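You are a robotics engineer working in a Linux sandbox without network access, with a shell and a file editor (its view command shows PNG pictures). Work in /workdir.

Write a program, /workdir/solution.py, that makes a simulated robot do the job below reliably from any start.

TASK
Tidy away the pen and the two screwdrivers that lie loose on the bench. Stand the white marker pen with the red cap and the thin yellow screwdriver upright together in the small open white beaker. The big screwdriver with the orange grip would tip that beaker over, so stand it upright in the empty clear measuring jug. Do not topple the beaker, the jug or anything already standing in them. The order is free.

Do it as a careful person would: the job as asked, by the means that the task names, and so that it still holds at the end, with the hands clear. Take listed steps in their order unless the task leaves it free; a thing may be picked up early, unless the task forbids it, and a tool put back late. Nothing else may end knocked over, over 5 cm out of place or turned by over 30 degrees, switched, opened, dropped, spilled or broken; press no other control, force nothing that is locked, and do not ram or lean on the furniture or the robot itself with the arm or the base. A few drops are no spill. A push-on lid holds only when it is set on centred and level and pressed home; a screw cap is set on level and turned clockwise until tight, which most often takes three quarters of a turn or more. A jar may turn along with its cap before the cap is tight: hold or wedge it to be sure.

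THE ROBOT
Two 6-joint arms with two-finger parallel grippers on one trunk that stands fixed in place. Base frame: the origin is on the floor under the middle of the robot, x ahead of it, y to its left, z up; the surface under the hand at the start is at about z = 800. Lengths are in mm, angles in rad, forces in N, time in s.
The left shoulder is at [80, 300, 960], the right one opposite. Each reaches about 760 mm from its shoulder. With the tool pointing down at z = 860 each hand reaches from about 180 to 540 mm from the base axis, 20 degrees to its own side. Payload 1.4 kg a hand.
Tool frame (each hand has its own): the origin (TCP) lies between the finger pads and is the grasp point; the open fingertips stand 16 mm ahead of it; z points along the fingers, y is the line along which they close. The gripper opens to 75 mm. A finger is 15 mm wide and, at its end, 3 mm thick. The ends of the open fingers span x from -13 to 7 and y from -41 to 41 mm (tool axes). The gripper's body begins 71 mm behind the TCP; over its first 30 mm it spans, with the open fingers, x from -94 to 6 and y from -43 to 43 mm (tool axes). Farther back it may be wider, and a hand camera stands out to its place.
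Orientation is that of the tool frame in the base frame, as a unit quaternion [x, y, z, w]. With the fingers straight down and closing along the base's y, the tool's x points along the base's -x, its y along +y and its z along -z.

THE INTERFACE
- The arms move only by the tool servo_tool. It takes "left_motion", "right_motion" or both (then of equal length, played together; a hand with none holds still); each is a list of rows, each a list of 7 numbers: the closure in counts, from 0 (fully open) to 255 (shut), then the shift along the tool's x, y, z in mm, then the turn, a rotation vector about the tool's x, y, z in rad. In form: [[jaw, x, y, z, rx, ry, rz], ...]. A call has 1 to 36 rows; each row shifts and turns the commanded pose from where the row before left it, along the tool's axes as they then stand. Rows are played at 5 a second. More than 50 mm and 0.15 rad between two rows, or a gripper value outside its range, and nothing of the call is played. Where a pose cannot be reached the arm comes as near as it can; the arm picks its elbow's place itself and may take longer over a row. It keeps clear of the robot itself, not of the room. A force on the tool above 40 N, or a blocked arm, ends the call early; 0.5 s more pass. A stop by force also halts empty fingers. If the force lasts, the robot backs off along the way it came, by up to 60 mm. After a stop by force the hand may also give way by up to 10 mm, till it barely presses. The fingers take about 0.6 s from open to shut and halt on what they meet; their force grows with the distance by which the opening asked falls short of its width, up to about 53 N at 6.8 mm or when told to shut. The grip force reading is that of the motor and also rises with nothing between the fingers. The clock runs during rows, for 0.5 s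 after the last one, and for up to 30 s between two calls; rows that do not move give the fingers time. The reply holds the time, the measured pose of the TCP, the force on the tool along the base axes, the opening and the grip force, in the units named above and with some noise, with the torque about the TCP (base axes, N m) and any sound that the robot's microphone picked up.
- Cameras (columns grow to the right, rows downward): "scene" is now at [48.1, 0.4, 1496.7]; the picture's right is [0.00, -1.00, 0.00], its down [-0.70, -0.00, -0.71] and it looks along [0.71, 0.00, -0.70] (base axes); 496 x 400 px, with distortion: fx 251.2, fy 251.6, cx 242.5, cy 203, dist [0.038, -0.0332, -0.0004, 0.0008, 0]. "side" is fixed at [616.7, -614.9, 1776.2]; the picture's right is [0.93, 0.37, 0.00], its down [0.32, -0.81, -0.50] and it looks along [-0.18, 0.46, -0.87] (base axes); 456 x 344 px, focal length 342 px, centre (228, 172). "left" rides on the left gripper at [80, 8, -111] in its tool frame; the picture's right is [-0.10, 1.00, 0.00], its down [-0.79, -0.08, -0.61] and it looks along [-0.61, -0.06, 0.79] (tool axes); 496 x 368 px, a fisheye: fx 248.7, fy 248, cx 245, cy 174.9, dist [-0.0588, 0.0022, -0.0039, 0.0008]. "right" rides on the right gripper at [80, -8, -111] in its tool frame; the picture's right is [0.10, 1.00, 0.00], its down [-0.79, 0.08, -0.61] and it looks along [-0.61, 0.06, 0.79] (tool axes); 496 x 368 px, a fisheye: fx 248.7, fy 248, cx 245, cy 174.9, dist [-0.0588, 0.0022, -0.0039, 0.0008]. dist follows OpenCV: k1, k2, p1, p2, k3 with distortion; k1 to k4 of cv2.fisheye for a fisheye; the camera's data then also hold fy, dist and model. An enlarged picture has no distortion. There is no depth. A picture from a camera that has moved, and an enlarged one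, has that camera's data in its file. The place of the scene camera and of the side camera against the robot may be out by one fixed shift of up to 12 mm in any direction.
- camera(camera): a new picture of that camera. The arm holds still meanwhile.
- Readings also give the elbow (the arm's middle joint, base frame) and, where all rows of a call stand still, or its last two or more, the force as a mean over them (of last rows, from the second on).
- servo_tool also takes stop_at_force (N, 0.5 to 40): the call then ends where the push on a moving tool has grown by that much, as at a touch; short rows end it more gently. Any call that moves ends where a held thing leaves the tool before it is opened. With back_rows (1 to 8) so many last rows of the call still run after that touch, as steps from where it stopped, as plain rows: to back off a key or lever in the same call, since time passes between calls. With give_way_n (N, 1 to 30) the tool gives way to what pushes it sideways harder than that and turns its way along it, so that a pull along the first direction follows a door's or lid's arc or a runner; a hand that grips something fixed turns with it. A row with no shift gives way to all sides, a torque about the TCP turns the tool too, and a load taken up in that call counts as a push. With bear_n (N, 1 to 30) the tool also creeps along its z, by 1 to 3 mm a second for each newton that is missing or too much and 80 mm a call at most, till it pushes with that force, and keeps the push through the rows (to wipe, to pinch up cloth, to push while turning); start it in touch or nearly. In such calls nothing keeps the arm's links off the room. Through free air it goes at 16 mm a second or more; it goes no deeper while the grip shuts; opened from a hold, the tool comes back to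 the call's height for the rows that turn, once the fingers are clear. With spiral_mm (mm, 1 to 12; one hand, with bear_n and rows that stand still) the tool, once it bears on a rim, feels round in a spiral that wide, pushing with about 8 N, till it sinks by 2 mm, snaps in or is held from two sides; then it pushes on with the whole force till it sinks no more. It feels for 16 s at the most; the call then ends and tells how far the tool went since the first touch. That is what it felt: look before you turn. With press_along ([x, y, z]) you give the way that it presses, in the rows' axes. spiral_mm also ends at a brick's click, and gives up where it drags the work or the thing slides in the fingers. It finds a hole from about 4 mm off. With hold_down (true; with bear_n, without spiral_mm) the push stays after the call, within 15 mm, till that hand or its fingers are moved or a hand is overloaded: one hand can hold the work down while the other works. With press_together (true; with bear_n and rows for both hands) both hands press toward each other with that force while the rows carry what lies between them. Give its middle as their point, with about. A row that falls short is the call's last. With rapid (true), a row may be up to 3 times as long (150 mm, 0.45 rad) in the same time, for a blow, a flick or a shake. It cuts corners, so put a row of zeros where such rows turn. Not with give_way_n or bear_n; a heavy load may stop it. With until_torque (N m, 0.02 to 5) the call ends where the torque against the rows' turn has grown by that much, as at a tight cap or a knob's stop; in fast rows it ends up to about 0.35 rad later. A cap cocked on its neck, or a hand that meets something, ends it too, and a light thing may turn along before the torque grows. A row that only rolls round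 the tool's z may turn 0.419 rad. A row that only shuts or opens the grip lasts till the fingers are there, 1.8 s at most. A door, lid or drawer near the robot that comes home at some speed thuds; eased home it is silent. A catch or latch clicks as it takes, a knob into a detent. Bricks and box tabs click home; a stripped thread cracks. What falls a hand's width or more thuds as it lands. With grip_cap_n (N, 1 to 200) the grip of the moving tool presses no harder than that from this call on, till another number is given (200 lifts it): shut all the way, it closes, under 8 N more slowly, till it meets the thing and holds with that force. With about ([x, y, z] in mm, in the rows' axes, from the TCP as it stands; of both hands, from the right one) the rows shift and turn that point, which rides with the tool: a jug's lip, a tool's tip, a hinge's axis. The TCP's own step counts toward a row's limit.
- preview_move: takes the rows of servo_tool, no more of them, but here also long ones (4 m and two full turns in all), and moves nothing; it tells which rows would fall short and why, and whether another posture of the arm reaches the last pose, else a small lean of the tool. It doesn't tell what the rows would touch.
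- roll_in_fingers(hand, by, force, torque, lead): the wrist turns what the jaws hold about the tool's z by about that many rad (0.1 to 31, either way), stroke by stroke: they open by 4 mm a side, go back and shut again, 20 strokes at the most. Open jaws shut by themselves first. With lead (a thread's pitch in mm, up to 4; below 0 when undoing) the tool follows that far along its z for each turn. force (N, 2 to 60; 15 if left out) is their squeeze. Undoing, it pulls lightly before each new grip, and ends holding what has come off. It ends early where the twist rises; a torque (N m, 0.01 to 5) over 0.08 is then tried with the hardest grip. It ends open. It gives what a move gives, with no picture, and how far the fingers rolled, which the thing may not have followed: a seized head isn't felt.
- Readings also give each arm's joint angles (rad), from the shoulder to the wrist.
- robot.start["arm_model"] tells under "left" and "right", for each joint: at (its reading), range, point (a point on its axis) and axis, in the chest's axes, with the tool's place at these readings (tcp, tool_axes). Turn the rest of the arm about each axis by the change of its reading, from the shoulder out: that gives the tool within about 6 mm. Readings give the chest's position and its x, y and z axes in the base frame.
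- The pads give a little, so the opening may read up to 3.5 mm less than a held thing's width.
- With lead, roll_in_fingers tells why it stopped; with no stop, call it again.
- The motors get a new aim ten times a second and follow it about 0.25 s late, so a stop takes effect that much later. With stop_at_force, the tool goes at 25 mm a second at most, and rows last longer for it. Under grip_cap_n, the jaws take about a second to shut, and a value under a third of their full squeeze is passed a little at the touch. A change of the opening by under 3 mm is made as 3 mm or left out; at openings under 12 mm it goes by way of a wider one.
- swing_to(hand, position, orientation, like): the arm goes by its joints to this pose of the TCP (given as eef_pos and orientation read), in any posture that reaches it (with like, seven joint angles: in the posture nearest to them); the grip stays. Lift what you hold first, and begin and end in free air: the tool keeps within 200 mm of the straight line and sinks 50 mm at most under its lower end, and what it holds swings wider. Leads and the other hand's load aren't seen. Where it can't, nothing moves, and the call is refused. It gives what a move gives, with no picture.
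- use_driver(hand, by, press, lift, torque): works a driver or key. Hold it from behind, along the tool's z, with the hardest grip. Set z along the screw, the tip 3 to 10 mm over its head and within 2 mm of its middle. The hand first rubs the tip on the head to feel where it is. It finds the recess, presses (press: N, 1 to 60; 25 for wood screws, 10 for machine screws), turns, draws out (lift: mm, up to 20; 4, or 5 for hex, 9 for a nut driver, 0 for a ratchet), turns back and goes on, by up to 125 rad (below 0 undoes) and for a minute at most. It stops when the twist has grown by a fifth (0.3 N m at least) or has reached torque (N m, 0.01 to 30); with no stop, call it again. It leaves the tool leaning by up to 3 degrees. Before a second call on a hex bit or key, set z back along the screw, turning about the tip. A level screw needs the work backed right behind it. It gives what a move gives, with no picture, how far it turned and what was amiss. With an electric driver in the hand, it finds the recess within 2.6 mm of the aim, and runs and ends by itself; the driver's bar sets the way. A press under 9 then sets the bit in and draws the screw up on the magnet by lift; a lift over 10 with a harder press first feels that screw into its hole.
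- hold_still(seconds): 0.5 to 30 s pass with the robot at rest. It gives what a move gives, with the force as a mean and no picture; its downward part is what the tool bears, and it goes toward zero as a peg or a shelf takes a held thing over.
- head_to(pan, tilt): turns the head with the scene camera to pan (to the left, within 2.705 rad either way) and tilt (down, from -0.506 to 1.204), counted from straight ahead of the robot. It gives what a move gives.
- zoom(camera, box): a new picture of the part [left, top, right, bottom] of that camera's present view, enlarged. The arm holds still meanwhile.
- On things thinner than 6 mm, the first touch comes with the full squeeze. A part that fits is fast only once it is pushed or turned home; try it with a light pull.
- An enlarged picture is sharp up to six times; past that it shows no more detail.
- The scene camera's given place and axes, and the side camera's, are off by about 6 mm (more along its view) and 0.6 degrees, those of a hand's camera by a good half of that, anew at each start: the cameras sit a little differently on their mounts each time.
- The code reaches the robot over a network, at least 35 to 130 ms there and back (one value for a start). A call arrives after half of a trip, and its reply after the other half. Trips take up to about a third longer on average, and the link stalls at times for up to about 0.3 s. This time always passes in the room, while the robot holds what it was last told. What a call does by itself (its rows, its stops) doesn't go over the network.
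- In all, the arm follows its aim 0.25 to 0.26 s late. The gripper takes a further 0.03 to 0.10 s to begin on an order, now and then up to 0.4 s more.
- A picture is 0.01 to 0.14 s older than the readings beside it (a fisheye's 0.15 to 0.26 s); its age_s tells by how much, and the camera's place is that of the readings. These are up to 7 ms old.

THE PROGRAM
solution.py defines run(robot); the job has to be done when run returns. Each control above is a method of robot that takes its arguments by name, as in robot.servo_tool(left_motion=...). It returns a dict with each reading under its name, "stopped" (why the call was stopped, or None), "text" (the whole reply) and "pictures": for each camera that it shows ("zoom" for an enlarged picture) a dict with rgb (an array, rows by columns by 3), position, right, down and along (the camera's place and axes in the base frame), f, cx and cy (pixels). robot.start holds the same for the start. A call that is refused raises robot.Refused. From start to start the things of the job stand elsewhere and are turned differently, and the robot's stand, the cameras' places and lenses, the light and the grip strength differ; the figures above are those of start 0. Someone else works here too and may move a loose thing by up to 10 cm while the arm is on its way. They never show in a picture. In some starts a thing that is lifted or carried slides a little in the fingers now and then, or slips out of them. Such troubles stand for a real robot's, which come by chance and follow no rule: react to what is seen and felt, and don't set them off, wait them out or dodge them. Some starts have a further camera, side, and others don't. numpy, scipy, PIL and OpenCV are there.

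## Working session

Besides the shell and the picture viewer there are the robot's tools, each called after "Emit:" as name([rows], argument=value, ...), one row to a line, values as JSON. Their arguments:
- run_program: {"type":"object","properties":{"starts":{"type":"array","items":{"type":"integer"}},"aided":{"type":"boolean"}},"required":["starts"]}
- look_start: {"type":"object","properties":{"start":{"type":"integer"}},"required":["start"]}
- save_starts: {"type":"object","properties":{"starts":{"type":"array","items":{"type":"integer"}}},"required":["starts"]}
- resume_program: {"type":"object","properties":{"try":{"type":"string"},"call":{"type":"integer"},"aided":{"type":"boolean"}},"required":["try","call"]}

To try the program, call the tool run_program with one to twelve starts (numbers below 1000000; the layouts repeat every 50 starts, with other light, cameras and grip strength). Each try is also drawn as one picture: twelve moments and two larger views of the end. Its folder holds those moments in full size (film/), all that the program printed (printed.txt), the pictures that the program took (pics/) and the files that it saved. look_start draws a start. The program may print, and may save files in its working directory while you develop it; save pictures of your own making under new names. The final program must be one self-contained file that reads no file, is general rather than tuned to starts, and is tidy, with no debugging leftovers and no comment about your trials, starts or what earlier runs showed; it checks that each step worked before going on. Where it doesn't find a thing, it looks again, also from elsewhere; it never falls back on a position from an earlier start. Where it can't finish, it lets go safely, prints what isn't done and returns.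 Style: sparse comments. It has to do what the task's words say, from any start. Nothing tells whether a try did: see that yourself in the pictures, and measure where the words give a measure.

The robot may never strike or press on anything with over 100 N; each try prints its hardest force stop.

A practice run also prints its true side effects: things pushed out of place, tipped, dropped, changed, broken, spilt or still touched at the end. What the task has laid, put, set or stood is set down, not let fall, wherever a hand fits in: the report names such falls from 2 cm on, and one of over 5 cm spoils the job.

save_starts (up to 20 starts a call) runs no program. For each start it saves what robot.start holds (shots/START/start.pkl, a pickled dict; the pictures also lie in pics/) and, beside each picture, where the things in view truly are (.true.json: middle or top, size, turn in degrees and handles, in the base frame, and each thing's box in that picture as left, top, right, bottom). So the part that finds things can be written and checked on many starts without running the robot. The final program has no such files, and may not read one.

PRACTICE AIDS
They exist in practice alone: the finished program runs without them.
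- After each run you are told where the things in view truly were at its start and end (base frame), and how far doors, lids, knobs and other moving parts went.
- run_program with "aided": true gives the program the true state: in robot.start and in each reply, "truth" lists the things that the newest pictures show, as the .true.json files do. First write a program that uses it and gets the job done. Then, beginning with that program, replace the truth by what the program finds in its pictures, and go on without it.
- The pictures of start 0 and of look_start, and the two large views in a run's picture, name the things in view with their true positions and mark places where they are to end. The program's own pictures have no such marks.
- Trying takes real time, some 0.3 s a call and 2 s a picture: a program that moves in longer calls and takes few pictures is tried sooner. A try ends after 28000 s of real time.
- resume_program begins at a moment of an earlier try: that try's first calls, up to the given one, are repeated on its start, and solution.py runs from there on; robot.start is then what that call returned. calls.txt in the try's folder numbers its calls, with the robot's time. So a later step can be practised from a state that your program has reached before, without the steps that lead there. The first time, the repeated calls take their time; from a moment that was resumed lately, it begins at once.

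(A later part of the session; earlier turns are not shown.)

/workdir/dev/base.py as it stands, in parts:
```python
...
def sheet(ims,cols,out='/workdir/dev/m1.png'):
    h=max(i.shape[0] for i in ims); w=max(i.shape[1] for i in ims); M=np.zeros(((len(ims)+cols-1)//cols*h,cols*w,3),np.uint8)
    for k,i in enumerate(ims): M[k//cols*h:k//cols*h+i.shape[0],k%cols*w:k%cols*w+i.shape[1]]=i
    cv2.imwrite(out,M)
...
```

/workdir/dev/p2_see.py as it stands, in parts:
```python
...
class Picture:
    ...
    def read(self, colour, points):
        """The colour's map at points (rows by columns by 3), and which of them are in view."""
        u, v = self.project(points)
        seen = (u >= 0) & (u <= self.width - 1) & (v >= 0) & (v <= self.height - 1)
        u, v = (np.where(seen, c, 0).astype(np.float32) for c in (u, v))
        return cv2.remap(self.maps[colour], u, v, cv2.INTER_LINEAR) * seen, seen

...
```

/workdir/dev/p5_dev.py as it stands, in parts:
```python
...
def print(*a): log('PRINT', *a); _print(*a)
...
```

Emit:
run_program(starts=[2001,2005,2009,2013,2017,2021,2025,2029,2033,2037,2041,2045], aided=false)

```text
start 2001: the program ran to its end; ended at 339 s after 324 calls; force stops 0; side effects: none; picture: runs/036_start2001/film.png
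truly, at the start (base frame, mm): marker pen middle [542.0, 232.0, 809.0], turned -90.0 degrees; concentrate beaker middle [566.0, 13.0, 834.0], turned -38.0 degrees; precision driver middle [448.0, 283.0, 805.0], turned -95.0 degrees; cross screwdriver middle [473.0, -434.0, 815.0], turned 8.0 degrees; measuring jug middle [492.0, -241.0, 872.0], turned 139.0 degrees; servo motor middle [695.0, 385.0, 813.0], turned -55.0 degrees; vice screw middle [720.0, 451.0, 822.0], turned to 0.0 degrees (shut 0.0, open 1800.0); meter probe middle [672.0, -338.0, 805.0], turned -90.0 degrees; vice jaw middle [720.0, 493.0, 826.0], slid to 0.0 (shut 0.0, open 30.0); probe lead middle [672.0, -195.0, 815.0]; relay middle [765.0, 385.0, 809.0], turned -80.0 degrees; meter probe middle [702.0, -338.0, 805.0], turned -90.0 degrees; board vice middle [720.0, 520.0, 820.0], turned -90.0 degrees; left robot wheel middle [803.0, 256.0, 822.0], turned to -0.0 degrees (shut 0.0, open 360.0); multimeter dial middle [727.0, -200.0, 839.0], turned to 0.0 degrees (shut 0.0, open 120.0); probe lead middle [743.0, -299.0, 809.0]
truly, at the end (base frame, mm): marker pen middle [567.0, -3.0, 871.0], turned -134.0 degrees; concentrate beaker middle [573.0, 9.0, 834.0], turned -39.0 degrees; precision driver middle [584.0, 13.0, 863.0], turned -178.0 degrees; cross screwdriver middle [535.0, -251.0, 906.0], turned 177.0 degrees; measuring jug middle [492.0, -241.0, 872.0], turned 139.0 degrees
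truly, parts that move: vice screw turns from 0 (shut) to 1800 (open) degrees: 0 at the start, 0 to 0 on the way, 0 at the end; vice jaw slides from 0 (shut) to 30 (open) mm: 0 at the start, 0 to 0 on the way, 0 at the end; left robot wheel turns from 0 (shut) to 360 (open) degrees: -0 at the start, -0 to -0 on the way, -0 at the end; multimeter dial turns from 0 (shut) to 120 (open) degrees: 0 at the start, 0 to 0 on the way, 0 at the end; test motor disc turns from 0 (shut) to 360 (open) degrees: -0 at the start, -0 to -0 on the way, -0 at the end; robot power switch slides from 0 (shut) to 8 (open) mm: -0 at the start, -0 to -0 on the way, -0 at the end
Done: the pen and the thin screwdriver stand in the beaker, the big screwdriver in the jug.

start 2005: the program ran to its end; ended at 496 s after 480 calls; force stops 0; side effects: none; picture: runs/036_start2005/film.png
truly, at the start (base frame, mm): marker pen middle [378.0, 272.0, 809.0], turned -55.0 degrees; concentrate beaker middle [384.0, -74.0, 834.0], turned 120.0 degrees; precision driver middle [364.0, 101.0, 805.0], turned -8.0 degrees; cross screwdriver middle [402.0, -397.0, 815.0], turned -31.0 degrees; measuring jug middle [425.0, -198.0, 872.0], turned 178.0 degrees; probe lead middle [572.0, -245.0, 815.0]; meter probe middle [572.0, -388.0, 805.0], turned -90.0 degrees; multimeter dial middle [627.0, -250.0, 839.0], turned to 0.0 degrees (shut 0.0, open 120.0); meter probe middle [602.0, -388.0, 805.0], turned -90.0 degrees; multimeter middle [639.0, -250.0, 820.0], turned -90.0 degrees; probe lead middle [643.0, -349.0, 809.0]; servo motor middle [595.0, 335.0, 813.0], turned -55.0 degrees; lithium cell middle [630.0, -480.0, 812.0], turned -90.0 degrees; test motor disc middle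 [730.0, -385.0, 846.0], turned to -0.0 degrees (shut 0.0, open 360.0); vice screw middle [620.0, 401.0, 822.0], turned to 0.0 degrees (shut 0.0, open 1800.0); six volt test motor middle [730.0, -385.0, 820.0], turned -90.0 degrees
truly, at the end (base frame, mm): marker pen middle [396.0, -93.0, 872.0], turned -71.0 degrees; concentrate beaker middle [390.0, -82.0, 834.0], turned 120.0 degrees; precision driver middle [391.0, -70.0, 863.0], turned -114.0 degrees; cross screwdriver middle [460.0, -171.0, 904.0], turned -128.0 degrees; measuring jug middle [425.0, -198.0, 872.0], turned 178.0 degrees; screen cloth middle [427.0, 803.0, 801.0], its own corners [[311.0, 912.0, 801.0], [317.0, 694.0, 802.0], [537.0, 699.0, 801.0], [531.0, 917.0, 801.0]], 100% lying open
truly, parts that move: multimeter dial turns from 0 (shut) to 120 (open) degrees: 0 at the start, 0 to 0 on the way, 0 at the end; test motor disc turns from 0 (shut) to 360 (open) degrees: -0 at the start, -0 to -0 on the way, -0 at the end; vice screw turns from 0 (shut) to 1800 (open) degrees: 0 at the start, 0 to 0 on the way, 0 at the end; vice jaw slides from 0 (shut) to 30 (open) mm: 0 at the start, 0 to 0 on the way, 0 at the end; left robot wheel turns from 0 (shut) to 360 (open) degrees: -0 at the start, -0 to -0 on the way, -0 at the end; robot power switch slides from 0 (shut) to 8 (open) mm: -0 at the start, -0 to -0 on the way, -0 at the end
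Setback: the right arm was held up: stopped in row 7 (right hand): the held thing left the tool; the commanded pose is now the measured one.
Done: the pen and the thin screwdriver stand in the beaker, the big screwdriver in the jug.

start 2009: the program ran to its end; ended at 501 s after 472 calls; force stops 0; side effects: none; picture: runs/036_start2009/film.png
truly, at the start (base frame, mm): marker pen middle [538.0, 341.0, 809.0], turned 130.0 degrees; concentrate beaker middle [579.0, 74.0, 834.0], turned 50.0 degrees; precision driver middle [427.0, 225.0, 805.0], turned 145.0 degrees; cross screwdriver middle [499.0, -396.0, 815.0], turned 129.0 degrees; measuring jug middle [442.0, -16.0, 872.0], turned -102.0 degrees; meter probe middle [622.0, -288.0, 805.0], turned -90.0 degrees; meter probe middle [652.0, -288.0, 805.0], turned -90.0 degrees; probe lead middle [622.0, -145.0, 815.0]; lithium cell middle [680.0, -380.0, 812.0], turned -90.0 degrees; probe lead middle [693.0, -249.0, 809.0]; lithium cell middle [680.0, -414.0, 812.0], turned -90.0 degrees; cell tray middle [680.0, -415.0, 805.0], turned -90.0 degrees; multimeter dial middle [677.0, -150.0, 839.0], turned to 0.0 degrees (shut 0.0, open 120.0); lithium cell middle [680.0, -448.0, 812.0], turned -90.0 degrees; multimeter middle [689.0, -150.0, 820.0], turned -90.0 degrees; board brush middle [670.0, -515.0, 817.0], turned -10.0 degrees
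truly, at the end (base frame, mm): marker pen middle [572.0, 64.0, 870.0], turned -140.0 degrees; concentrate beaker middle [581.0, 74.0, 834.0], turned 51.0 degrees; precision driver middle [567.0, 80.0, 867.0], turned -10.0 degrees; cross screwdriver middle [473.0, 17.0, 906.0], turned -151.0 degrees; measuring jug middle [442.0, -16.0, 872.0], turned -102.0 degrees
truly, parts that move: multimeter dial turns from 0 (shut) to 120 (open) degrees: 0 at the start, 0 to 0 on the way, 0 at the end; vice screw turns from 0 (shut) to 1800 (open) degrees: 0 at the start, 0 to 0 on the way, 0 at the end; vice jaw slides from 0 (shut) to 30 (open) mm: 0 at the start, 0 to 0 on the way, 0 at the end; left robot wheel turns from 0 (shut) to 360 (open) degrees: -0 at the start, -0 to -0 on the way, -0 at the end; robot power switch slides from 0 (shut) to 8 (open) mm: -0 at the start, -0 to -0 on the way, -0 at the end; test motor disc turns from 0 (shut) to 360 (open) degrees: -0 at the start, -0 to -0 on the way, -0 at the end; charge button slides from 0 (shut) to 3 (open) mm: -0 at the start, -0 to -0 on the way, -0 at the end
Setback: the marker pen is not where it was.
Done: the pen and the thin screwdriver stand in the beaker, the big screwdriver in the jug.

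start 2013: the program ran to its end; ended at 311 s after 287 calls; force stops 0; side effects: none; picture: runs/036_start2013/film.png
truly, at the start (base frame, mm): marker pen middle [505.0, 208.0, 809.0], turned 90.0 degrees; concentrate beaker middle [565.0, 128.0, 834.0], turned 79.0 degrees; precision driver middle [431.0, 391.0, 805.0], turned 100.0 degrees; cross screwdriver middle [500.0, -250.0, 815.0], turned -50.0 degrees; measuring jug middle [529.0, -47.0, 872.0], turned 79.0 degrees; meter probe middle [672.0, -288.0, 805.0], turned -90.0 degrees; meter probe middle [702.0, -288.0, 805.0], turned -90.0 degrees; probe lead middle [672.0, -145.0, 815.0]; servo motor middle [695.0, 435.0, 813.0], turned -55.0 degrees; lithium cell middle [730.0, -380.0, 812.0], turned -90.0 degrees; probe lead middle [743.0, -249.0, 809.0]; lithium cell middle [730.0, -414.0, 812.0], turned -90.0 degrees; cell tray middle [730.0, -415.0, 805.0], turned -90.0 degrees; multimeter dial middle [727.0, -150.0, 839.0], turned to 0.0 degrees (shut 0.0, open 120.0); lithium cell middle [730.0, -448.0, 812.0], turned -90.0 degrees; multimeter middle [739.0, -150.0, 820.0], turned -90.0 degrees
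truly, at the end (base frame, mm): marker pen middle [578.0, 117.0, 872.0], turned -79.0 degrees; concentrate beaker middle [570.0, 127.0, 834.0], turned 79.0 degrees; precision driver middle [555.0, 126.0, 868.0], turned -7.0 degrees; cross screwdriver middle [558.0, -61.0, 906.0], turned -171.0 degrees; measuring jug middle [529.0, -47.0, 872.0], turned 79.0 degrees
truly, parts that move: multimeter dial turns from 0 (shut) to 120 (open) degrees: 0 at the start, 0 to 0 on the way, 0 at the end; left robot wheel turns from 0 (shut) to 360 (open) degrees: -0 at the start, -0 to -0 on the way, -0 at the end; vice screw turns from 0 (shut) to 1800 (open) degrees: 0 at the start, 0 to 0 on the way, 0 at the end; vice jaw slides from 0 (shut) to 30 (open) mm: 0 at the start, 0 to 0 on the way, 0 at the end; robot power switch slides from 0 (shut) to 8 (open) mm: -0 at the start, -0 to -0 on the way, -0 at the end; test motor disc turns from 0 (shut) to 360 (open) degrees: -0 at the start, -0 to -0 on the way, -0 at the end
Setback: the marker pen is not where it was.
Done: the pen and the thin screwdriver stand in the beaker, the big screwdriver in the jug.

start 2017: the program ran to its end; ended at 289 s after 275 calls; force stops 0; side effects: none; picture: runs/036_start2017/film.png
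truly, at the start (base frame, mm): marker pen middle [507.0, 252.0, 809.0], turned -69.0 degrees; concentrate beaker middle [464.0, 71.0, 834.0], turned -171.0 degrees; precision driver middle [395.0, 253.0, 805.0], turned -138.0 degrees; cross screwdriver middle [520.0, -317.0, 815.0], turned 83.0 degrees; measuring jug middle [436.0, -86.0, 872.0], turned 89.0 degrees; meter probe middle [622.0, -288.0, 805.0], turned -90.0 degrees; meter probe middle [652.0, -288.0, 805.0], turned -90.0 degrees; probe lead middle [622.0, -145.0, 815.0]; servo motor middle [645.0, 435.0, 813.0], turned -55.0 degrees; lithium cell middle [680.0, -380.0, 812.0], turned -90.0 degrees; probe lead middle [693.0, -249.0, 809.0]; lithium cell middle [680.0, -414.0, 812.0], turned -90.0 degrees; cell tray middle [680.0, -415.0, 805.0], turned -90.0 degrees; multimeter dial middle [677.0, -150.0, 839.0], turned to 0.0 degrees (shut 0.0, open 120.0); lithium cell middle [680.0, -448.0, 812.0], turned -90.0 degrees; multimeter middle [689.0, -150.0, 820.0], turned -90.0 degrees
truly, at the end (base frame, mm): marker pen middle [470.0, 54.0, 872.0], turned 73.0 degrees; concentrate beaker middle [472.0, 66.0, 834.0], turned -172.0 degrees; precision driver middle [484.0, 67.0, 863.0], turned 157.0 degrees; cross screwdriver middle [466.0, -99.0, 905.0], turned 175.0 degrees; measuring jug middle [436.0, -86.0, 872.0], turned 89.0 degrees
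truly, parts that move: multimeter dial turns from 0 (shut) to 120 (open) degrees: 0 at the start, 0 to 0 on the way, 0 at the end; left robot wheel turns from 0 (shut) to 360 (open) degrees: -0 at the start, -0 to -0 on the way, -0 at the end; vice screw turns from 0 (shut) to 1800 (open) degrees: 0 at the start, 0 to 0 on the way, 0 at the end; vice jaw slides from 0 (shut) to 30 (open) mm: 0 at the start, 0 to 0 on the way, 0 at the end; robot power switch slides from 0 (shut) to 8 (open) mm: -0 at the start, -0 to -0 on the way, -0 at the end
Done: the pen and the thin screwdriver stand in the beaker, the big screwdriver in the jug.

start 2021: the program ran to its end; ended at 468 s after 430 calls; force stops 0; side effects: none; picture: runs/036_start2021/film.png
truly, at the start (base frame, mm): marker pen middle [402.0, 169.0, 809.0], turned -172.0 degrees; concentrate beaker middle [494.0, 57.0, 834.0], turned -126.0 degrees; precision driver middle [414.0, 274.0, 805.0], turned -39.0 degrees; cross screwdriver middle [498.0, -435.0, 815.0], turned -29.0 degrees; measuring jug middle [495.0, -126.0, 872.0], turned -4.0 degrees; meter probe middle [622.0, -338.0, 805.0], turned -90.0 degrees; probe lead middle [622.0, -195.0, 815.0]; meter probe middle [652.0, -338.0, 805.0], turned -90.0 degrees; servo motor middle [645.0, 385.0, 813.0], turned -55.0 degrees; multimeter dial middle [677.0, -200.0, 839.0], turned to 0.0 degrees (shut 0.0, open 120.0); probe lead middle [693.0, -299.0, 809.0]; vice screw middle [670.0, 451.0, 822.0], turned to 0.0 degrees (shut 0.0, open 1800.0); multimeter middle [689.0, -200.0, 820.0], turned -90.0 degrees; lithium cell middle [680.0, -430.0, 812.0], turned -90.0 degrees; lithium cell middle [680.0, -464.0, 812.0],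 turned -90.0 degrees; relay middle [715.0, 385.0, 809.0], turned -80.0 degrees
truly, at the end (base frame, mm): marker pen middle [507.0, 40.0, 871.0], turned -98.0 degrees; concentrate beaker middle [502.0, 53.0, 834.0], turned -127.0 degrees; precision driver middle [511.0, 61.0, 863.0], turned -152.0 degrees; cross screwdriver middle [493.0, -102.0, 904.0], turned -134.0 degrees; measuring jug middle [495.0, -126.0, 872.0], turned -4.0 degrees; screen cloth middle [477.0, 853.0, 801.0], its own corners [[361.0, 962.0, 801.0], [367.0, 744.0, 802.0], [587.0, 749.0, 801.0], [581.0, 967.0, 801.0]], 100% lying open
truly, parts that move: multimeter dial turns from 0 (shut) to 120 (open) degrees: 0 at the start, 0 to 0 on the way, 0 at the end; vice screw turns from 0 (shut) to 1800 (open) degrees: 0 at the start, 0 to 0 on the way, 0 at the end; test motor disc turns from 0 (shut) to 360 (open) degrees: -0 at the start, -0 to -0 on the way, -0 at the end; left robot wheel turns from 0 (shut) to 360 (open) degrees: -0 at the start, -0 to -0 on the way, -0 at the end; vice jaw slides from 0 (shut) to 30 (open) mm: 0 at the start, 0 to 0 on the way, 0 at the end; robot power switch slides from 0 (shut) to 8 (open) mm: -0 at the start, -0 to -0 on the way, -0 at the end
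Setback: the marker pen is not where it was.
Done: the pen and the thin screwdriver stand in the beaker, the big screwdriver in the jug.

start 2025: the program ran to its end; ended at 452 s after 406 calls; force stops 0; side effects: none; picture: runs/036_start2025/film.png
truly, at the start (base frame, mm): marker pen middle [567.0, 387.0, 809.0], turned 103.0 degrees; concentrate beaker middle [635.0, 85.0, 834.0], turned 175.0 degrees; precision driver middle [443.0, 339.0, 805.0], turned 46.0 degrees; cross screwdriver middle [536.0, -367.0, 815.0], turned 12.0 degrees; measuring jug middle [477.0, -64.0, 872.0], turned -90.0 degrees; meter probe middle [672.0, -288.0, 805.0], turned -90.0 degrees; meter probe middle [702.0, -288.0, 805.0], turned -90.0 degrees; probe lead middle [672.0, -145.0, 815.0]; lithium cell middle [730.0, -380.0, 812.0], turned -90.0 degrees; lithium cell middle [730.0, -414.0, 812.0], turned -90.0 degrees; probe lead middle [743.0, -249.0, 809.0]; cell tray middle [730.0, -415.0, 805.0], turned -90.0 degrees; multimeter dial middle [727.0, -150.0, 839.0], turned to 0.0 degrees (shut 0.0, open 120.0); lithium cell middle [730.0, -448.0, 812.0], turned -90.0 degrees; multimeter middle [739.0, -150.0, 820.0], turned -90.0 degrees; board brush middle [720.0, -515.0, 817.0], turned -10.0 degrees
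truly, at the end (base frame, mm): marker pen middle [633.0, 72.0, 870.0], turned -162.0 degrees; concentrate beaker middle [644.0, 80.0, 834.0], turned 175.0 degrees; precision driver middle [655.0, 85.0, 863.0], turned 179.0 degrees; cross screwdriver middle [504.0, -33.0, 906.0], turned -150.0 degrees; measuring jug middle [477.0, -64.0, 872.0], turned -90.0 degrees
truly, parts that move: multimeter dial turns from 0 (shut) to 120 (open) degrees: 0 at the start, 0 to 0 on the way, 0 at the end; vice screw turns from 0 (shut) to 1800 (open) degrees: 0 at the start, 0 to 0 on the way, 0 at the end; vice jaw slides from 0 (shut) to 30 (open) mm: 0 at the start, 0 to 0 on the way, 0 at the end; left robot wheel turns from 0 (shut) to 360 (open) degrees: -0 at the start, -0 to -0 on the way, -0 at the end
Setback: the thin screwdriver is not where it was.
Done: the pen and the thin screwdriver stand in the beaker, the big screwdriver in the jug.

start 2029: the program ran to its end; ended at 321 s after 278 calls; force stops 0; side effects: none; picture: runs/036_start2029/film.png
truly, at the start (base frame, mm): marker pen middle [498.0, 287.0, 809.0], turned -81.0 degrees; concentrate beaker middle [489.0, 169.0, 834.0], turned 20.0 degrees; precision driver middle [382.0, 358.0, 805.0], turned 106.0 degrees; cross screwdriver middle [484.0, -243.0, 815.0], turned 128.0 degrees; measuring jug middle [522.0, 0.0, 872.0], turned -106.0 degrees; meter probe middle [622.0, -338.0, 805.0], turned -90.0 degrees; probe lead middle [622.0, -195.0, 815.0]; meter probe middle [652.0, -338.0, 805.0], turned -90.0 degrees; multimeter dial middle [677.0, -200.0, 839.0], turned to 0.0 degrees (shut 0.0, open 120.0); probe lead middle [693.0, -299.0, 809.0]; multimeter middle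 [689.0, -200.0, 820.0], turned -90.0 degrees; lithium cell middle [680.0, -430.0, 812.0], turned -90.0 degrees; lithium cell middle [680.0, -464.0, 812.0], turned -90.0 degrees; cell tray middle [680.0, -465.0, 805.0], turned -90.0 degrees; screen cloth middle [477.0, 853.0, 801.0], its own corners [[361.0, 962.0, 801.0], [367.0, 744.0, 802.0], [587.0, 749.0, 801.0], [581.0, 967.0, 801.0]], 100% lying open; lithium cell middle [680.0, -498.0, 812.0], turned -90.0 degrees
truly, at the end (base frame, mm): marker pen middle [508.0, 158.0, 871.0], turned 127.0 degrees; concentrate beaker middle [499.0, 167.0, 834.0], turned 20.0 degrees; precision driver middle [509.0, 175.0, 863.0], turned -166.0 degrees; cross screwdriver middle [550.0, 29.0, 905.0], turned -151.0 degrees; measuring jug middle [522.0, 0.0, 872.0], turned -106.0 degrees; screen cloth middle [477.0, 853.0, 801.0], its own corners [[361.0, 962.0, 801.0], [367.0, 744.0, 802.0], [587.0, 749.0, 801.0], [581.0, 967.0, 801.0]], 100% lying open
truly, parts that move: multimeter dial turns from 0 (shut) to 120 (open) degrees: 0 at the start, 0 to 0 on the way, 0 at the end; test motor disc turns from 0 (shut) to 360 (open) degrees: -0 at the start, -0 to -0 on the way, -0 at the end; vice screw turns from 0 (shut) to 1800 (open) degrees: 0 at the start, 0 to 0 on the way, 0 at the end; vice jaw slides from 0 (shut) to 30 (open) mm: 0 at the start, 0 to 0 on the way, 0 at the end; left robot wheel turns from 0 (shut) to 360 (open) degrees: -0 at the start, -0 to -0 on the way, -0 at the end; robot power switch slides from 0 (shut) to 8 (open) mm: -0 at the start, -0 to -0 on the way, -0 at the end
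Done: the pen and the thin screwdriver stand in the beaker, the big screwdriver in the jug.

start 2033: the program ran to its end; ended at 347 s after 315 calls; force stops 0; side effects: none; picture: runs/036_start2033/film.png
truly, at the start (base frame, mm): marker pen middle [510.0, 257.0, 809.0], turned -102.0 degrees; concentrate beaker middle [410.0, 20.0, 834.0], turned -129.0 degrees; precision driver middle [405.0, 141.0, 805.0], turned 135.0 degrees; cross screwdriver middle [407.0, -408.0, 815.0], turned -108.0 degrees; measuring jug middle [433.0, -177.0, 872.0], turned 75.0 degrees; probe lead middle [572.0, -245.0, 815.0]; meter probe middle [572.0, -388.0, 805.0], turned -90.0 degrees; multimeter dial middle [627.0, -250.0, 839.0], turned to 0.0 degrees (shut 0.0, open 120.0); meter probe middle [602.0, -388.0, 805.0], turned -90.0 degrees; multimeter middle [639.0, -250.0, 820.0], turned -90.0 degrees; probe lead middle [643.0, -349.0, 809.0]; servo motor middle [595.0, 335.0, 813.0], turned -55.0 degrees; lithium cell middle [630.0, -480.0, 812.0], turned -90.0 degrees; test motor disc middle [730.0, -385.0, 846.0], turned to -0.0 degrees (shut 0.0, open 360.0); vice screw middle [620.0, 401.0, 822.0], turned to 0.0 degrees (shut 0.0, open 1800.0); six volt test motor middle [730.0, -385.0, 820.0], turned -90.0 degrees
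truly, at the end (base frame, mm): marker pen middle [417.0, 1.0, 871.0], turned -61.0 degrees; concentrate beaker middle [416.0, 14.0, 834.0], turned -130.0 degrees; precision driver middle [412.0, 26.0, 863.0], turned -46.0 degrees; cross screwdriver middle [452.0, -178.0, 904.0], turned -167.0 degrees; measuring jug middle [433.0, -177.0, 872.0], turned 75.0 degrees; screen cloth middle [427.0, 803.0, 801.0], its own corners [[311.0, 912.0, 801.0], [317.0, 694.0, 802.0], [537.0, 699.0, 801.0], [531.0, 917.0, 801.0]], 100% lying open
truly, parts that move: multimeter dial turns from 0 (shut) to 120 (open) degrees: 0 at the start, 0 to 0 on the way, 0 at the end; test motor disc turns from 0 (shut) to 360 (open) degrees: -0 at the start, -0 to -0 on the way, -0 at the end; vice screw turns from 0 (shut) to 1800 (open) degrees: 0 at the start, 0 to 0 on the way, 0 at the end; left robot wheel turns from 0 (shut) to 360 (open) degrees: -0 at the start, -0 to -0 on the way, -0 at the end; vice jaw slides from 0 (shut) to 30 (open) mm: 0 at the start, 0 to 0 on the way, 0 at the end; robot power switch slides from 0 (shut) to 8 (open) mm: -0 at the start, -0 to -0 on the way, -0 at the end
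Done: the pen and the thin screwdriver stand in the beaker, the big screwdriver in the jug.

start 2037: the program ran to its end; ended at 450 s after 393 calls; force stops 0; side effects: none; picture: runs/036_start2037/film.png
truly, at the start (base frame, mm): marker pen middle [599.0, 190.0, 809.0], turned -17.0 degrees; concentrate beaker middle [627.0, 100.0, 834.0], turned 115.0 degrees; precision driver middle [576.0, 335.0, 805.0], turned 73.0 degrees; cross screwdriver middle [528.0, -251.0, 815.0], turned -175.0 degrees; measuring jug middle [554.0, -62.0, 872.0], turned -5.0 degrees; meter probe middle [672.0, -338.0, 805.0], turned -90.0 degrees; probe lead middle [672.0, -195.0, 815.0]; meter probe middle [702.0, -338.0, 805.0], turned -90.0 degrees; servo motor middle [695.0, 385.0, 813.0], turned -55.0 degrees; multimeter dial middle [727.0, -200.0, 839.0], turned to 0.0 degrees (shut 0.0, open 120.0); probe lead middle [743.0, -299.0, 809.0]; vice screw middle [720.0, 451.0, 822.0], turned to 0.0 degrees (shut 0.0, open 1800.0); multimeter middle [739.0, -200.0, 820.0], turned -90.0 degrees; lithium cell middle [730.0, -430.0, 812.0], turned -90.0 degrees; lithium cell middle [730.0, -464.0, 812.0], turned -90.0 degrees; vice jaw middle [720.0, 493.0, 826.0], slid to 0.0 (shut 0.0, open 30.0)
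truly, at the end (base frame, mm): marker pen middle [629.0, 86.0, 871.0], turned -114.0 degrees; concentrate beaker middle [630.0, 99.0, 834.0], turned 115.0 degrees; precision driver middle [618.0, 95.0, 863.0], turned 46.0 degrees; cross screwdriver middle [564.0, -46.0, 906.0], turned -133.0 degrees; measuring jug middle [554.0, -62.0, 872.0], turned -5.0 degrees
truly, parts that move: multimeter dial turns from 0 (shut) to 120 (open) degrees: 0 at the start, 0 to 0 on the way, 0 at the end; vice screw turns from 0 (shut) to 1800 (open) degrees: 0 at the start, 0 to 0 on the way, 0 at the end; vice jaw slides from 0 (shut) to 30 (open) mm: 0 at the start, 0 to 0 on the way, 0 at the end; left robot wheel turns from 0 (shut) to 360 (open) degrees: -0 at the start, -0 to -0 on the way, -0 at the end; robot power switch slides from 0 (shut) to 8 (open) mm: -0 at the start, -0 to -0 on the way, -0 at the end; test motor disc turns from 0 (shut) to 360 (open) degrees: -0 at the start, -0 to -0 on the way, -0 at the end
Done: the pen and the thin screwdriver stand in the beaker, the big screwdriver in the jug.

start 2041: the program ran to its end; ended at 346 s after 322 calls; force stops 0; side effects: none; picture: runs/036_start2041/film.png
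truly, at the start (base frame, mm): marker pen middle [548.0, 285.0, 809.0], turned 60.0 degrees; concentrate beaker middle [458.0, 78.0, 834.0], turned -33.0 degrees; precision driver middle [473.0, 282.0, 805.0], turned 85.0 degrees; cross screwdriver middle [496.0, -327.0, 815.0], turned -27.0 degrees; measuring jug middle [486.0, -100.0, 872.0], turned 178.0 degrees; probe lead middle [622.0, -245.0, 815.0]; meter probe middle [622.0, -388.0, 805.0], turned -90.0 degrees; meter probe middle [652.0, -388.0, 805.0], turned -90.0 degrees; multimeter dial middle [677.0, -250.0, 839.0], turned to 0.0 degrees (shut 0.0, open 120.0); multimeter middle [689.0, -250.0, 820.0], turned -90.0 degrees; probe lead middle [693.0, -349.0, 809.0]; screen cloth middle [477.0, 803.0, 801.0], its own corners [[361.0, 912.0, 801.0], [367.0, 694.0, 802.0], [587.0, 699.0, 801.0], [581.0, 917.0, 801.0]], 100% lying open; lithium cell middle [680.0, -480.0, 812.0], turned -90.0 degrees; lithium cell middle [680.0, -514.0, 812.0], turned -90.0 degrees; cell tray middle [680.0, -515.0, 805.0], turned -90.0 degrees; board vice middle [670.0, 470.0, 820.0], turned -90.0 degrees
truly, at the end (base frame, mm): marker pen middle [463.0, 61.0, 872.0], turned 89.0 degrees; concentrate beaker middle [461.0, 73.0, 834.0], turned -34.0 degrees; precision driver middle [474.0, 76.0, 863.0], turned 168.0 degrees; cross screwdriver middle [513.0, -77.0, 904.0], turned -96.0 degrees; measuring jug middle [486.0, -100.0, 872.0], turned 178.0 degrees; screen cloth middle [477.0, 803.0, 801.0], its own corners [[361.0, 912.0, 801.0], [367.0, 694.0, 802.0], [587.0, 699.0, 801.0], [581.0, 917.0, 801.0]], 100% lying open
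truly, parts that move: multimeter dial turns from 0 (shut) to 120 (open) degrees: 0 at the start, 0 to 0 on the way, 0 at the end; test motor disc turns from 0 (shut) to 360 (open) degrees: -0 at the start, -0 to -0 on the way, -0 at the end; vice screw turns from 0 (shut) to 1800 (open) degrees: 0 at the start, 0 to 0 on the way, 0 at the end; vice jaw slides from 0 (shut) to 30 (open) mm: 0 at the start, 0 to 0 on the way, 0 at the end; left robot wheel turns from 0 (shut) to 360 (open) degrees: -0 at the start, -0 to -0 on the way, -0 at the end; robot power switch slides from 0 (shut) to 8 (open) mm: -0 at the start, -0 to -0 on the way, -0 at the end
Done: the pen and the thin screwdriver stand in the beaker, the big screwdriver in the jug.

start 2045: the program ran to its end; ended at 485 s after 441 calls; force stops 0; side effects: none; picture: runs/036_start2045/film.png
truly, at the start (base frame, mm): marker pen middle [688.0, 286.0, 809.0], turned -88.0 degrees; concentrate beaker middle [693.0, 106.0, 834.0], turned 1.0 degrees; precision driver middle [531.0, 286.0, 805.0], turned 33.0 degrees; cross screwdriver middle [564.0, -337.0, 815.0], turned 159.0 degrees; measuring jug middle [520.0, 41.0, 872.0], turned -86.0 degrees; meter probe middle [722.0, -238.0, 805.0], turned -90.0 degrees; meter probe middle [752.0, -238.0, 805.0], turned -90.0 degrees; probe lead middle [722.0, -95.0, 815.0]; lithium cell middle [780.0, -330.0, 812.0], turned -90.0 degrees; lithium cell middle [780.0, -364.0, 812.0], turned -90.0 degrees; cell tray middle [780.0, -365.0, 805.0], turned -90.0 degrees; servo motor middle [745.0, 485.0, 813.0], turned -55.0 degrees; lithium cell middle [780.0, -398.0, 812.0], turned -90.0 degrees; board brush middle [770.0, -465.0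, 817.0], turned -10.0 degrees; probe lead middle [793.0, -199.0, 809.0]; multimeter dial middle [777.0, -100.0, 839.0], turned to 0.0 degrees (shut 0.0, open 120.0)
truly, at the end (base frame, mm): marker pen middle [704.0, 94.0, 872.0], turned -70.0 degrees; concentrate beaker middle [698.0, 105.0, 834.0], turned 1.0 degrees; precision driver middle [704.0, 116.0, 863.0], turned -135.0 degrees; cross screwdriver middle [545.0, 44.0, 905.0], turned 152.0 degrees; measuring jug middle [520.0, 41.0, 872.0], turned -86.0 degrees
truly, parts that move: multimeter dial turns from 0 (shut) to 120 (open) degrees: 0 at the start, 0 to 0 on the way, 0 at the end; left robot wheel turns from 0 (shut) to 360 (open) degrees: -0 at the start, -0 to -0 on the way, -0 at the end; vice screw turns from 0 (shut) to 1800 (open) degrees: 0 at the start, 0 to 0 on the way, 0 at the end; vice jaw slides from 0 (shut) to 30 (open) mm: 0 at the start, 0 to 0 on the way, 0 at the end; robot power switch slides from 0 (shut) to 8 (open) mm: -0 at the start, -0 to -0 on the way, -0 at the end; test motor disc turns from 0 (shut) to 360 (open) degrees: -0 at the start, -0 to -0 on the way, -0 at the end; charge button slides from 0 (shut) to 3 (open) mm: -0 at the start, -0 to -0 on the way, -0 at the end
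Done: the pen and the thin screwdriver stand in the beaker, the big screwdriver in the jug.
```

View /workdir/runs/036_start2013/film.png

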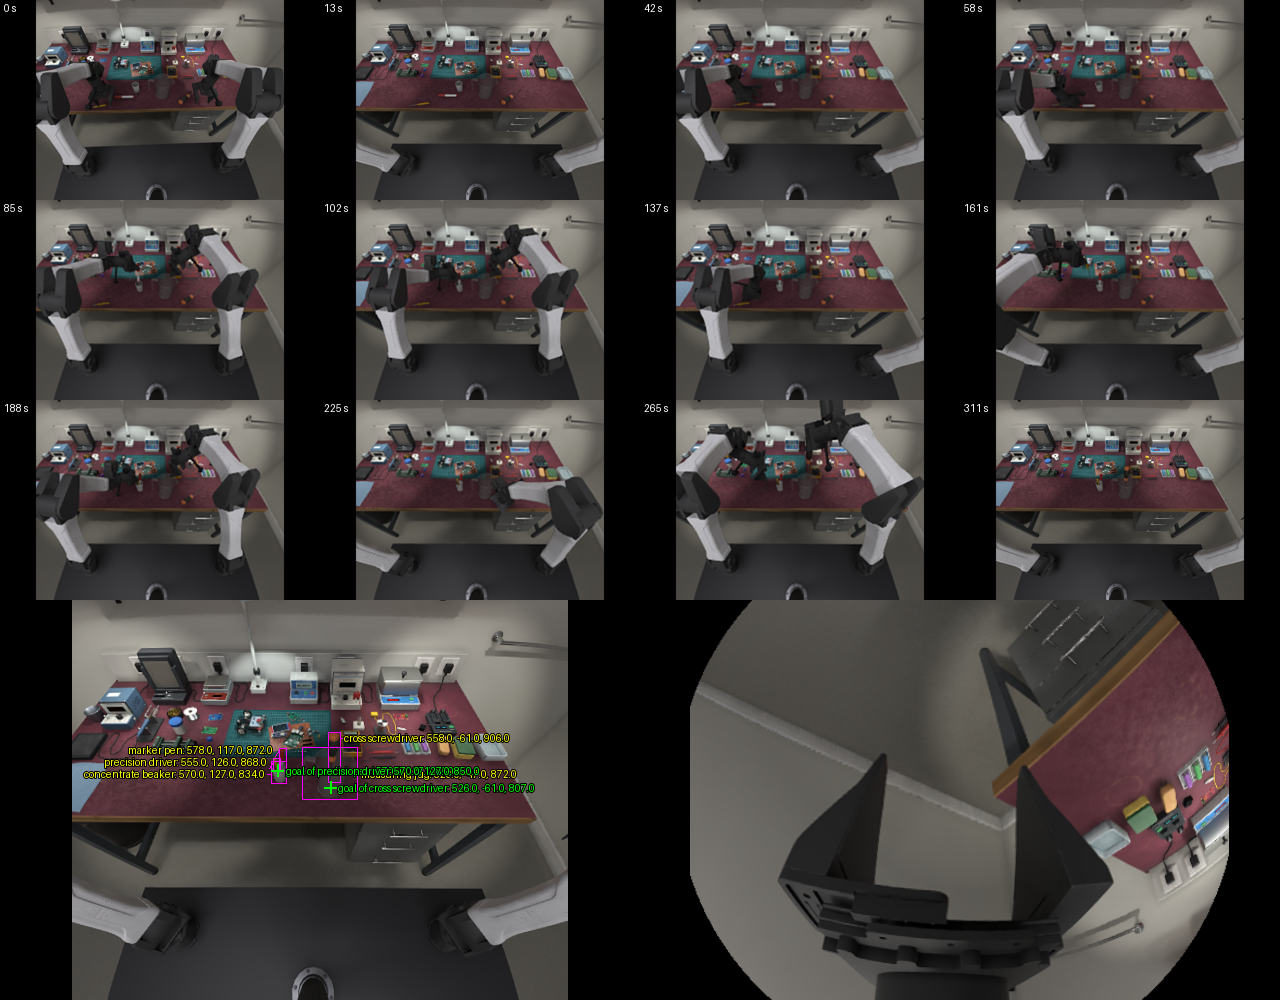

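```bash
cd /workdir/dev; ls /workdir/runs/036_start2013/film; ls /workdir/runs/036_start2013/pics | tail -14; ls /workdir/runs/036_start2009/pics | tail -14; cat tmp/v.py
```

```text
00_0s.png
01_13s.png
02_42s.png
03_58s.png
04_85s.png
05_102s.png
06_137s.png
07_161s.png
08_188s.png
09_225s.png
10_265s.png
11_311s.png
313_zoom.json
313_zoom.png
314_zoom.json
314_zoom.png
315_zoom.json
315_zoom.png
316_zoom.json
316_zoom.png
317_zoom.json
317_zoom.png
318_zoom.json
318_zoom.png
319_zoom.json
319_zoom.png
506_zoom.json
506_zoom.png
507_zoom.json
507_zoom.png
508_zoom.json
508_zoom.png
509_zoom.json
509_zoom.png
510_zoom.json
510_zoom.png
511_zoom.json
511_zoom.png
512_zoom.json
512_zoom.png
exec(open('/workdir/dev/base.py').read())
ims=[]
for n in sys.argv[3].split(','):
    p=pic(sys.argv[1],n); im=draw(p,[],float(sys.argv[2]),0.6); cv2.putText(im,n,(4,14),0,0.5,(0,255,255),1); ims.append(im)
sheet(ims,4)
```

```bash
cd /workdir/dev; cat > tmp/ends.py <<'E'
exec(open('/workdir/dev/base.py').read())
import os
runs=sorted(glob.glob(f'/workdir/runs/{sys.argv[1]}_start*'))
ims=[]
for r in runs:
    fs=sorted(glob.glob(r+'/pics/*_zoom.png'))[-3:]
    for f in (fs[1],fs[2]):
        im=cv2.imread(f); im=(255*(im/255.)**0.7).astype(np.uint8)
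        h,w=im.shape[:2]; im=im[:,w//2-int(0.3*h)-20:w//2+int(0.3*h)+20]
        im=cv2.resize(im,None,fx=300/h,fy=300/h,interpolation=cv2.INTER_AREA)
        cv2.putText(im,r.split('start')[-1],(4,14),0,0.5,(0,255,255),1); ims.append(im)
sheet(ims,6)
E
python tmp/ends.py 036
```

```text
(no output)
```

View /workdir/dev/m1.png

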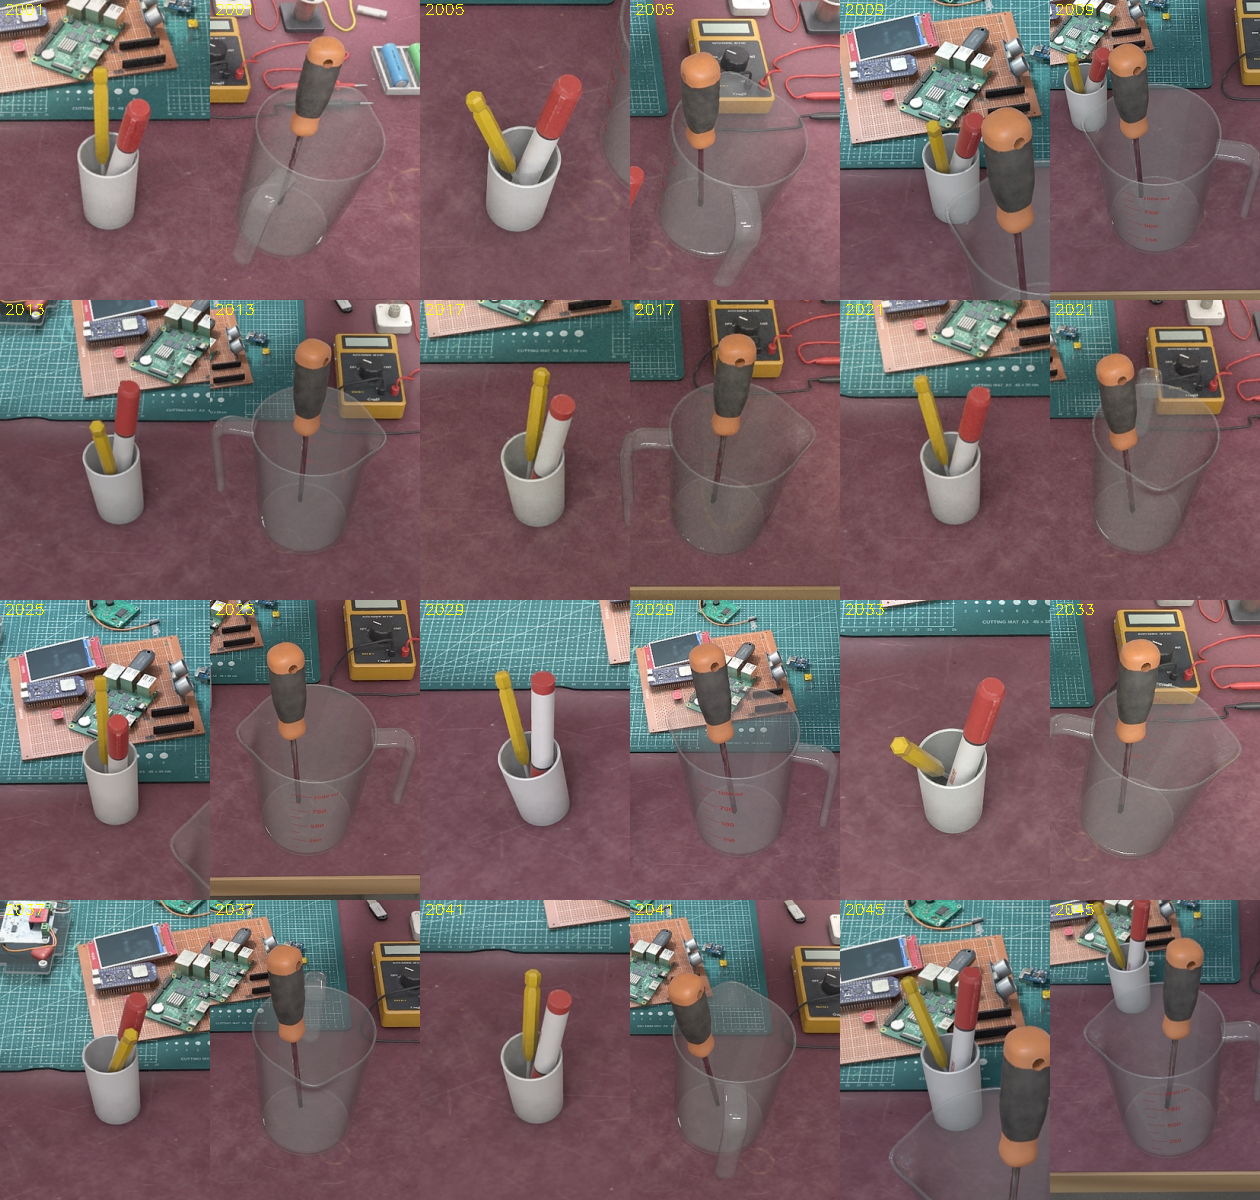

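```bash
cd /workdir/dev; cat /workdir/runs/036_start2005/printed.txt; ls /workdir/runs/036_start2005/film; python - <<'E'
import cv2,glob,numpy as np
fs=sorted(glob.glob('/workdir/runs/036_start2005/film/*.png'))
print(cv2.imread(fs[0]).shape)
E
grep -n -i -E "stop|left the" /workdir/runs/036_start2005/calls.txt | head; awk '{print $1,$2,$4}' /workdir/runs/036_start2005/calls.txt | grep -n head_to
```

```text
Setback: the right arm was held up: stopped in row 7 (right hand): the held thing left the tool; the commanded pose is now the measured one.
Done: the pen and the thin screwdriver stand in the beaker, the big screwdriver in the jug.
00_0s.png
01_25s.png
02_42s.png
03_71s.png
04_92s.png
05_142s.png
06_168s.png
07_218s.png
08_277s.png
09_346s.png
10_408s.png
11_496s.png
(400, 640, 3)
7:7 14.4 head_to
```

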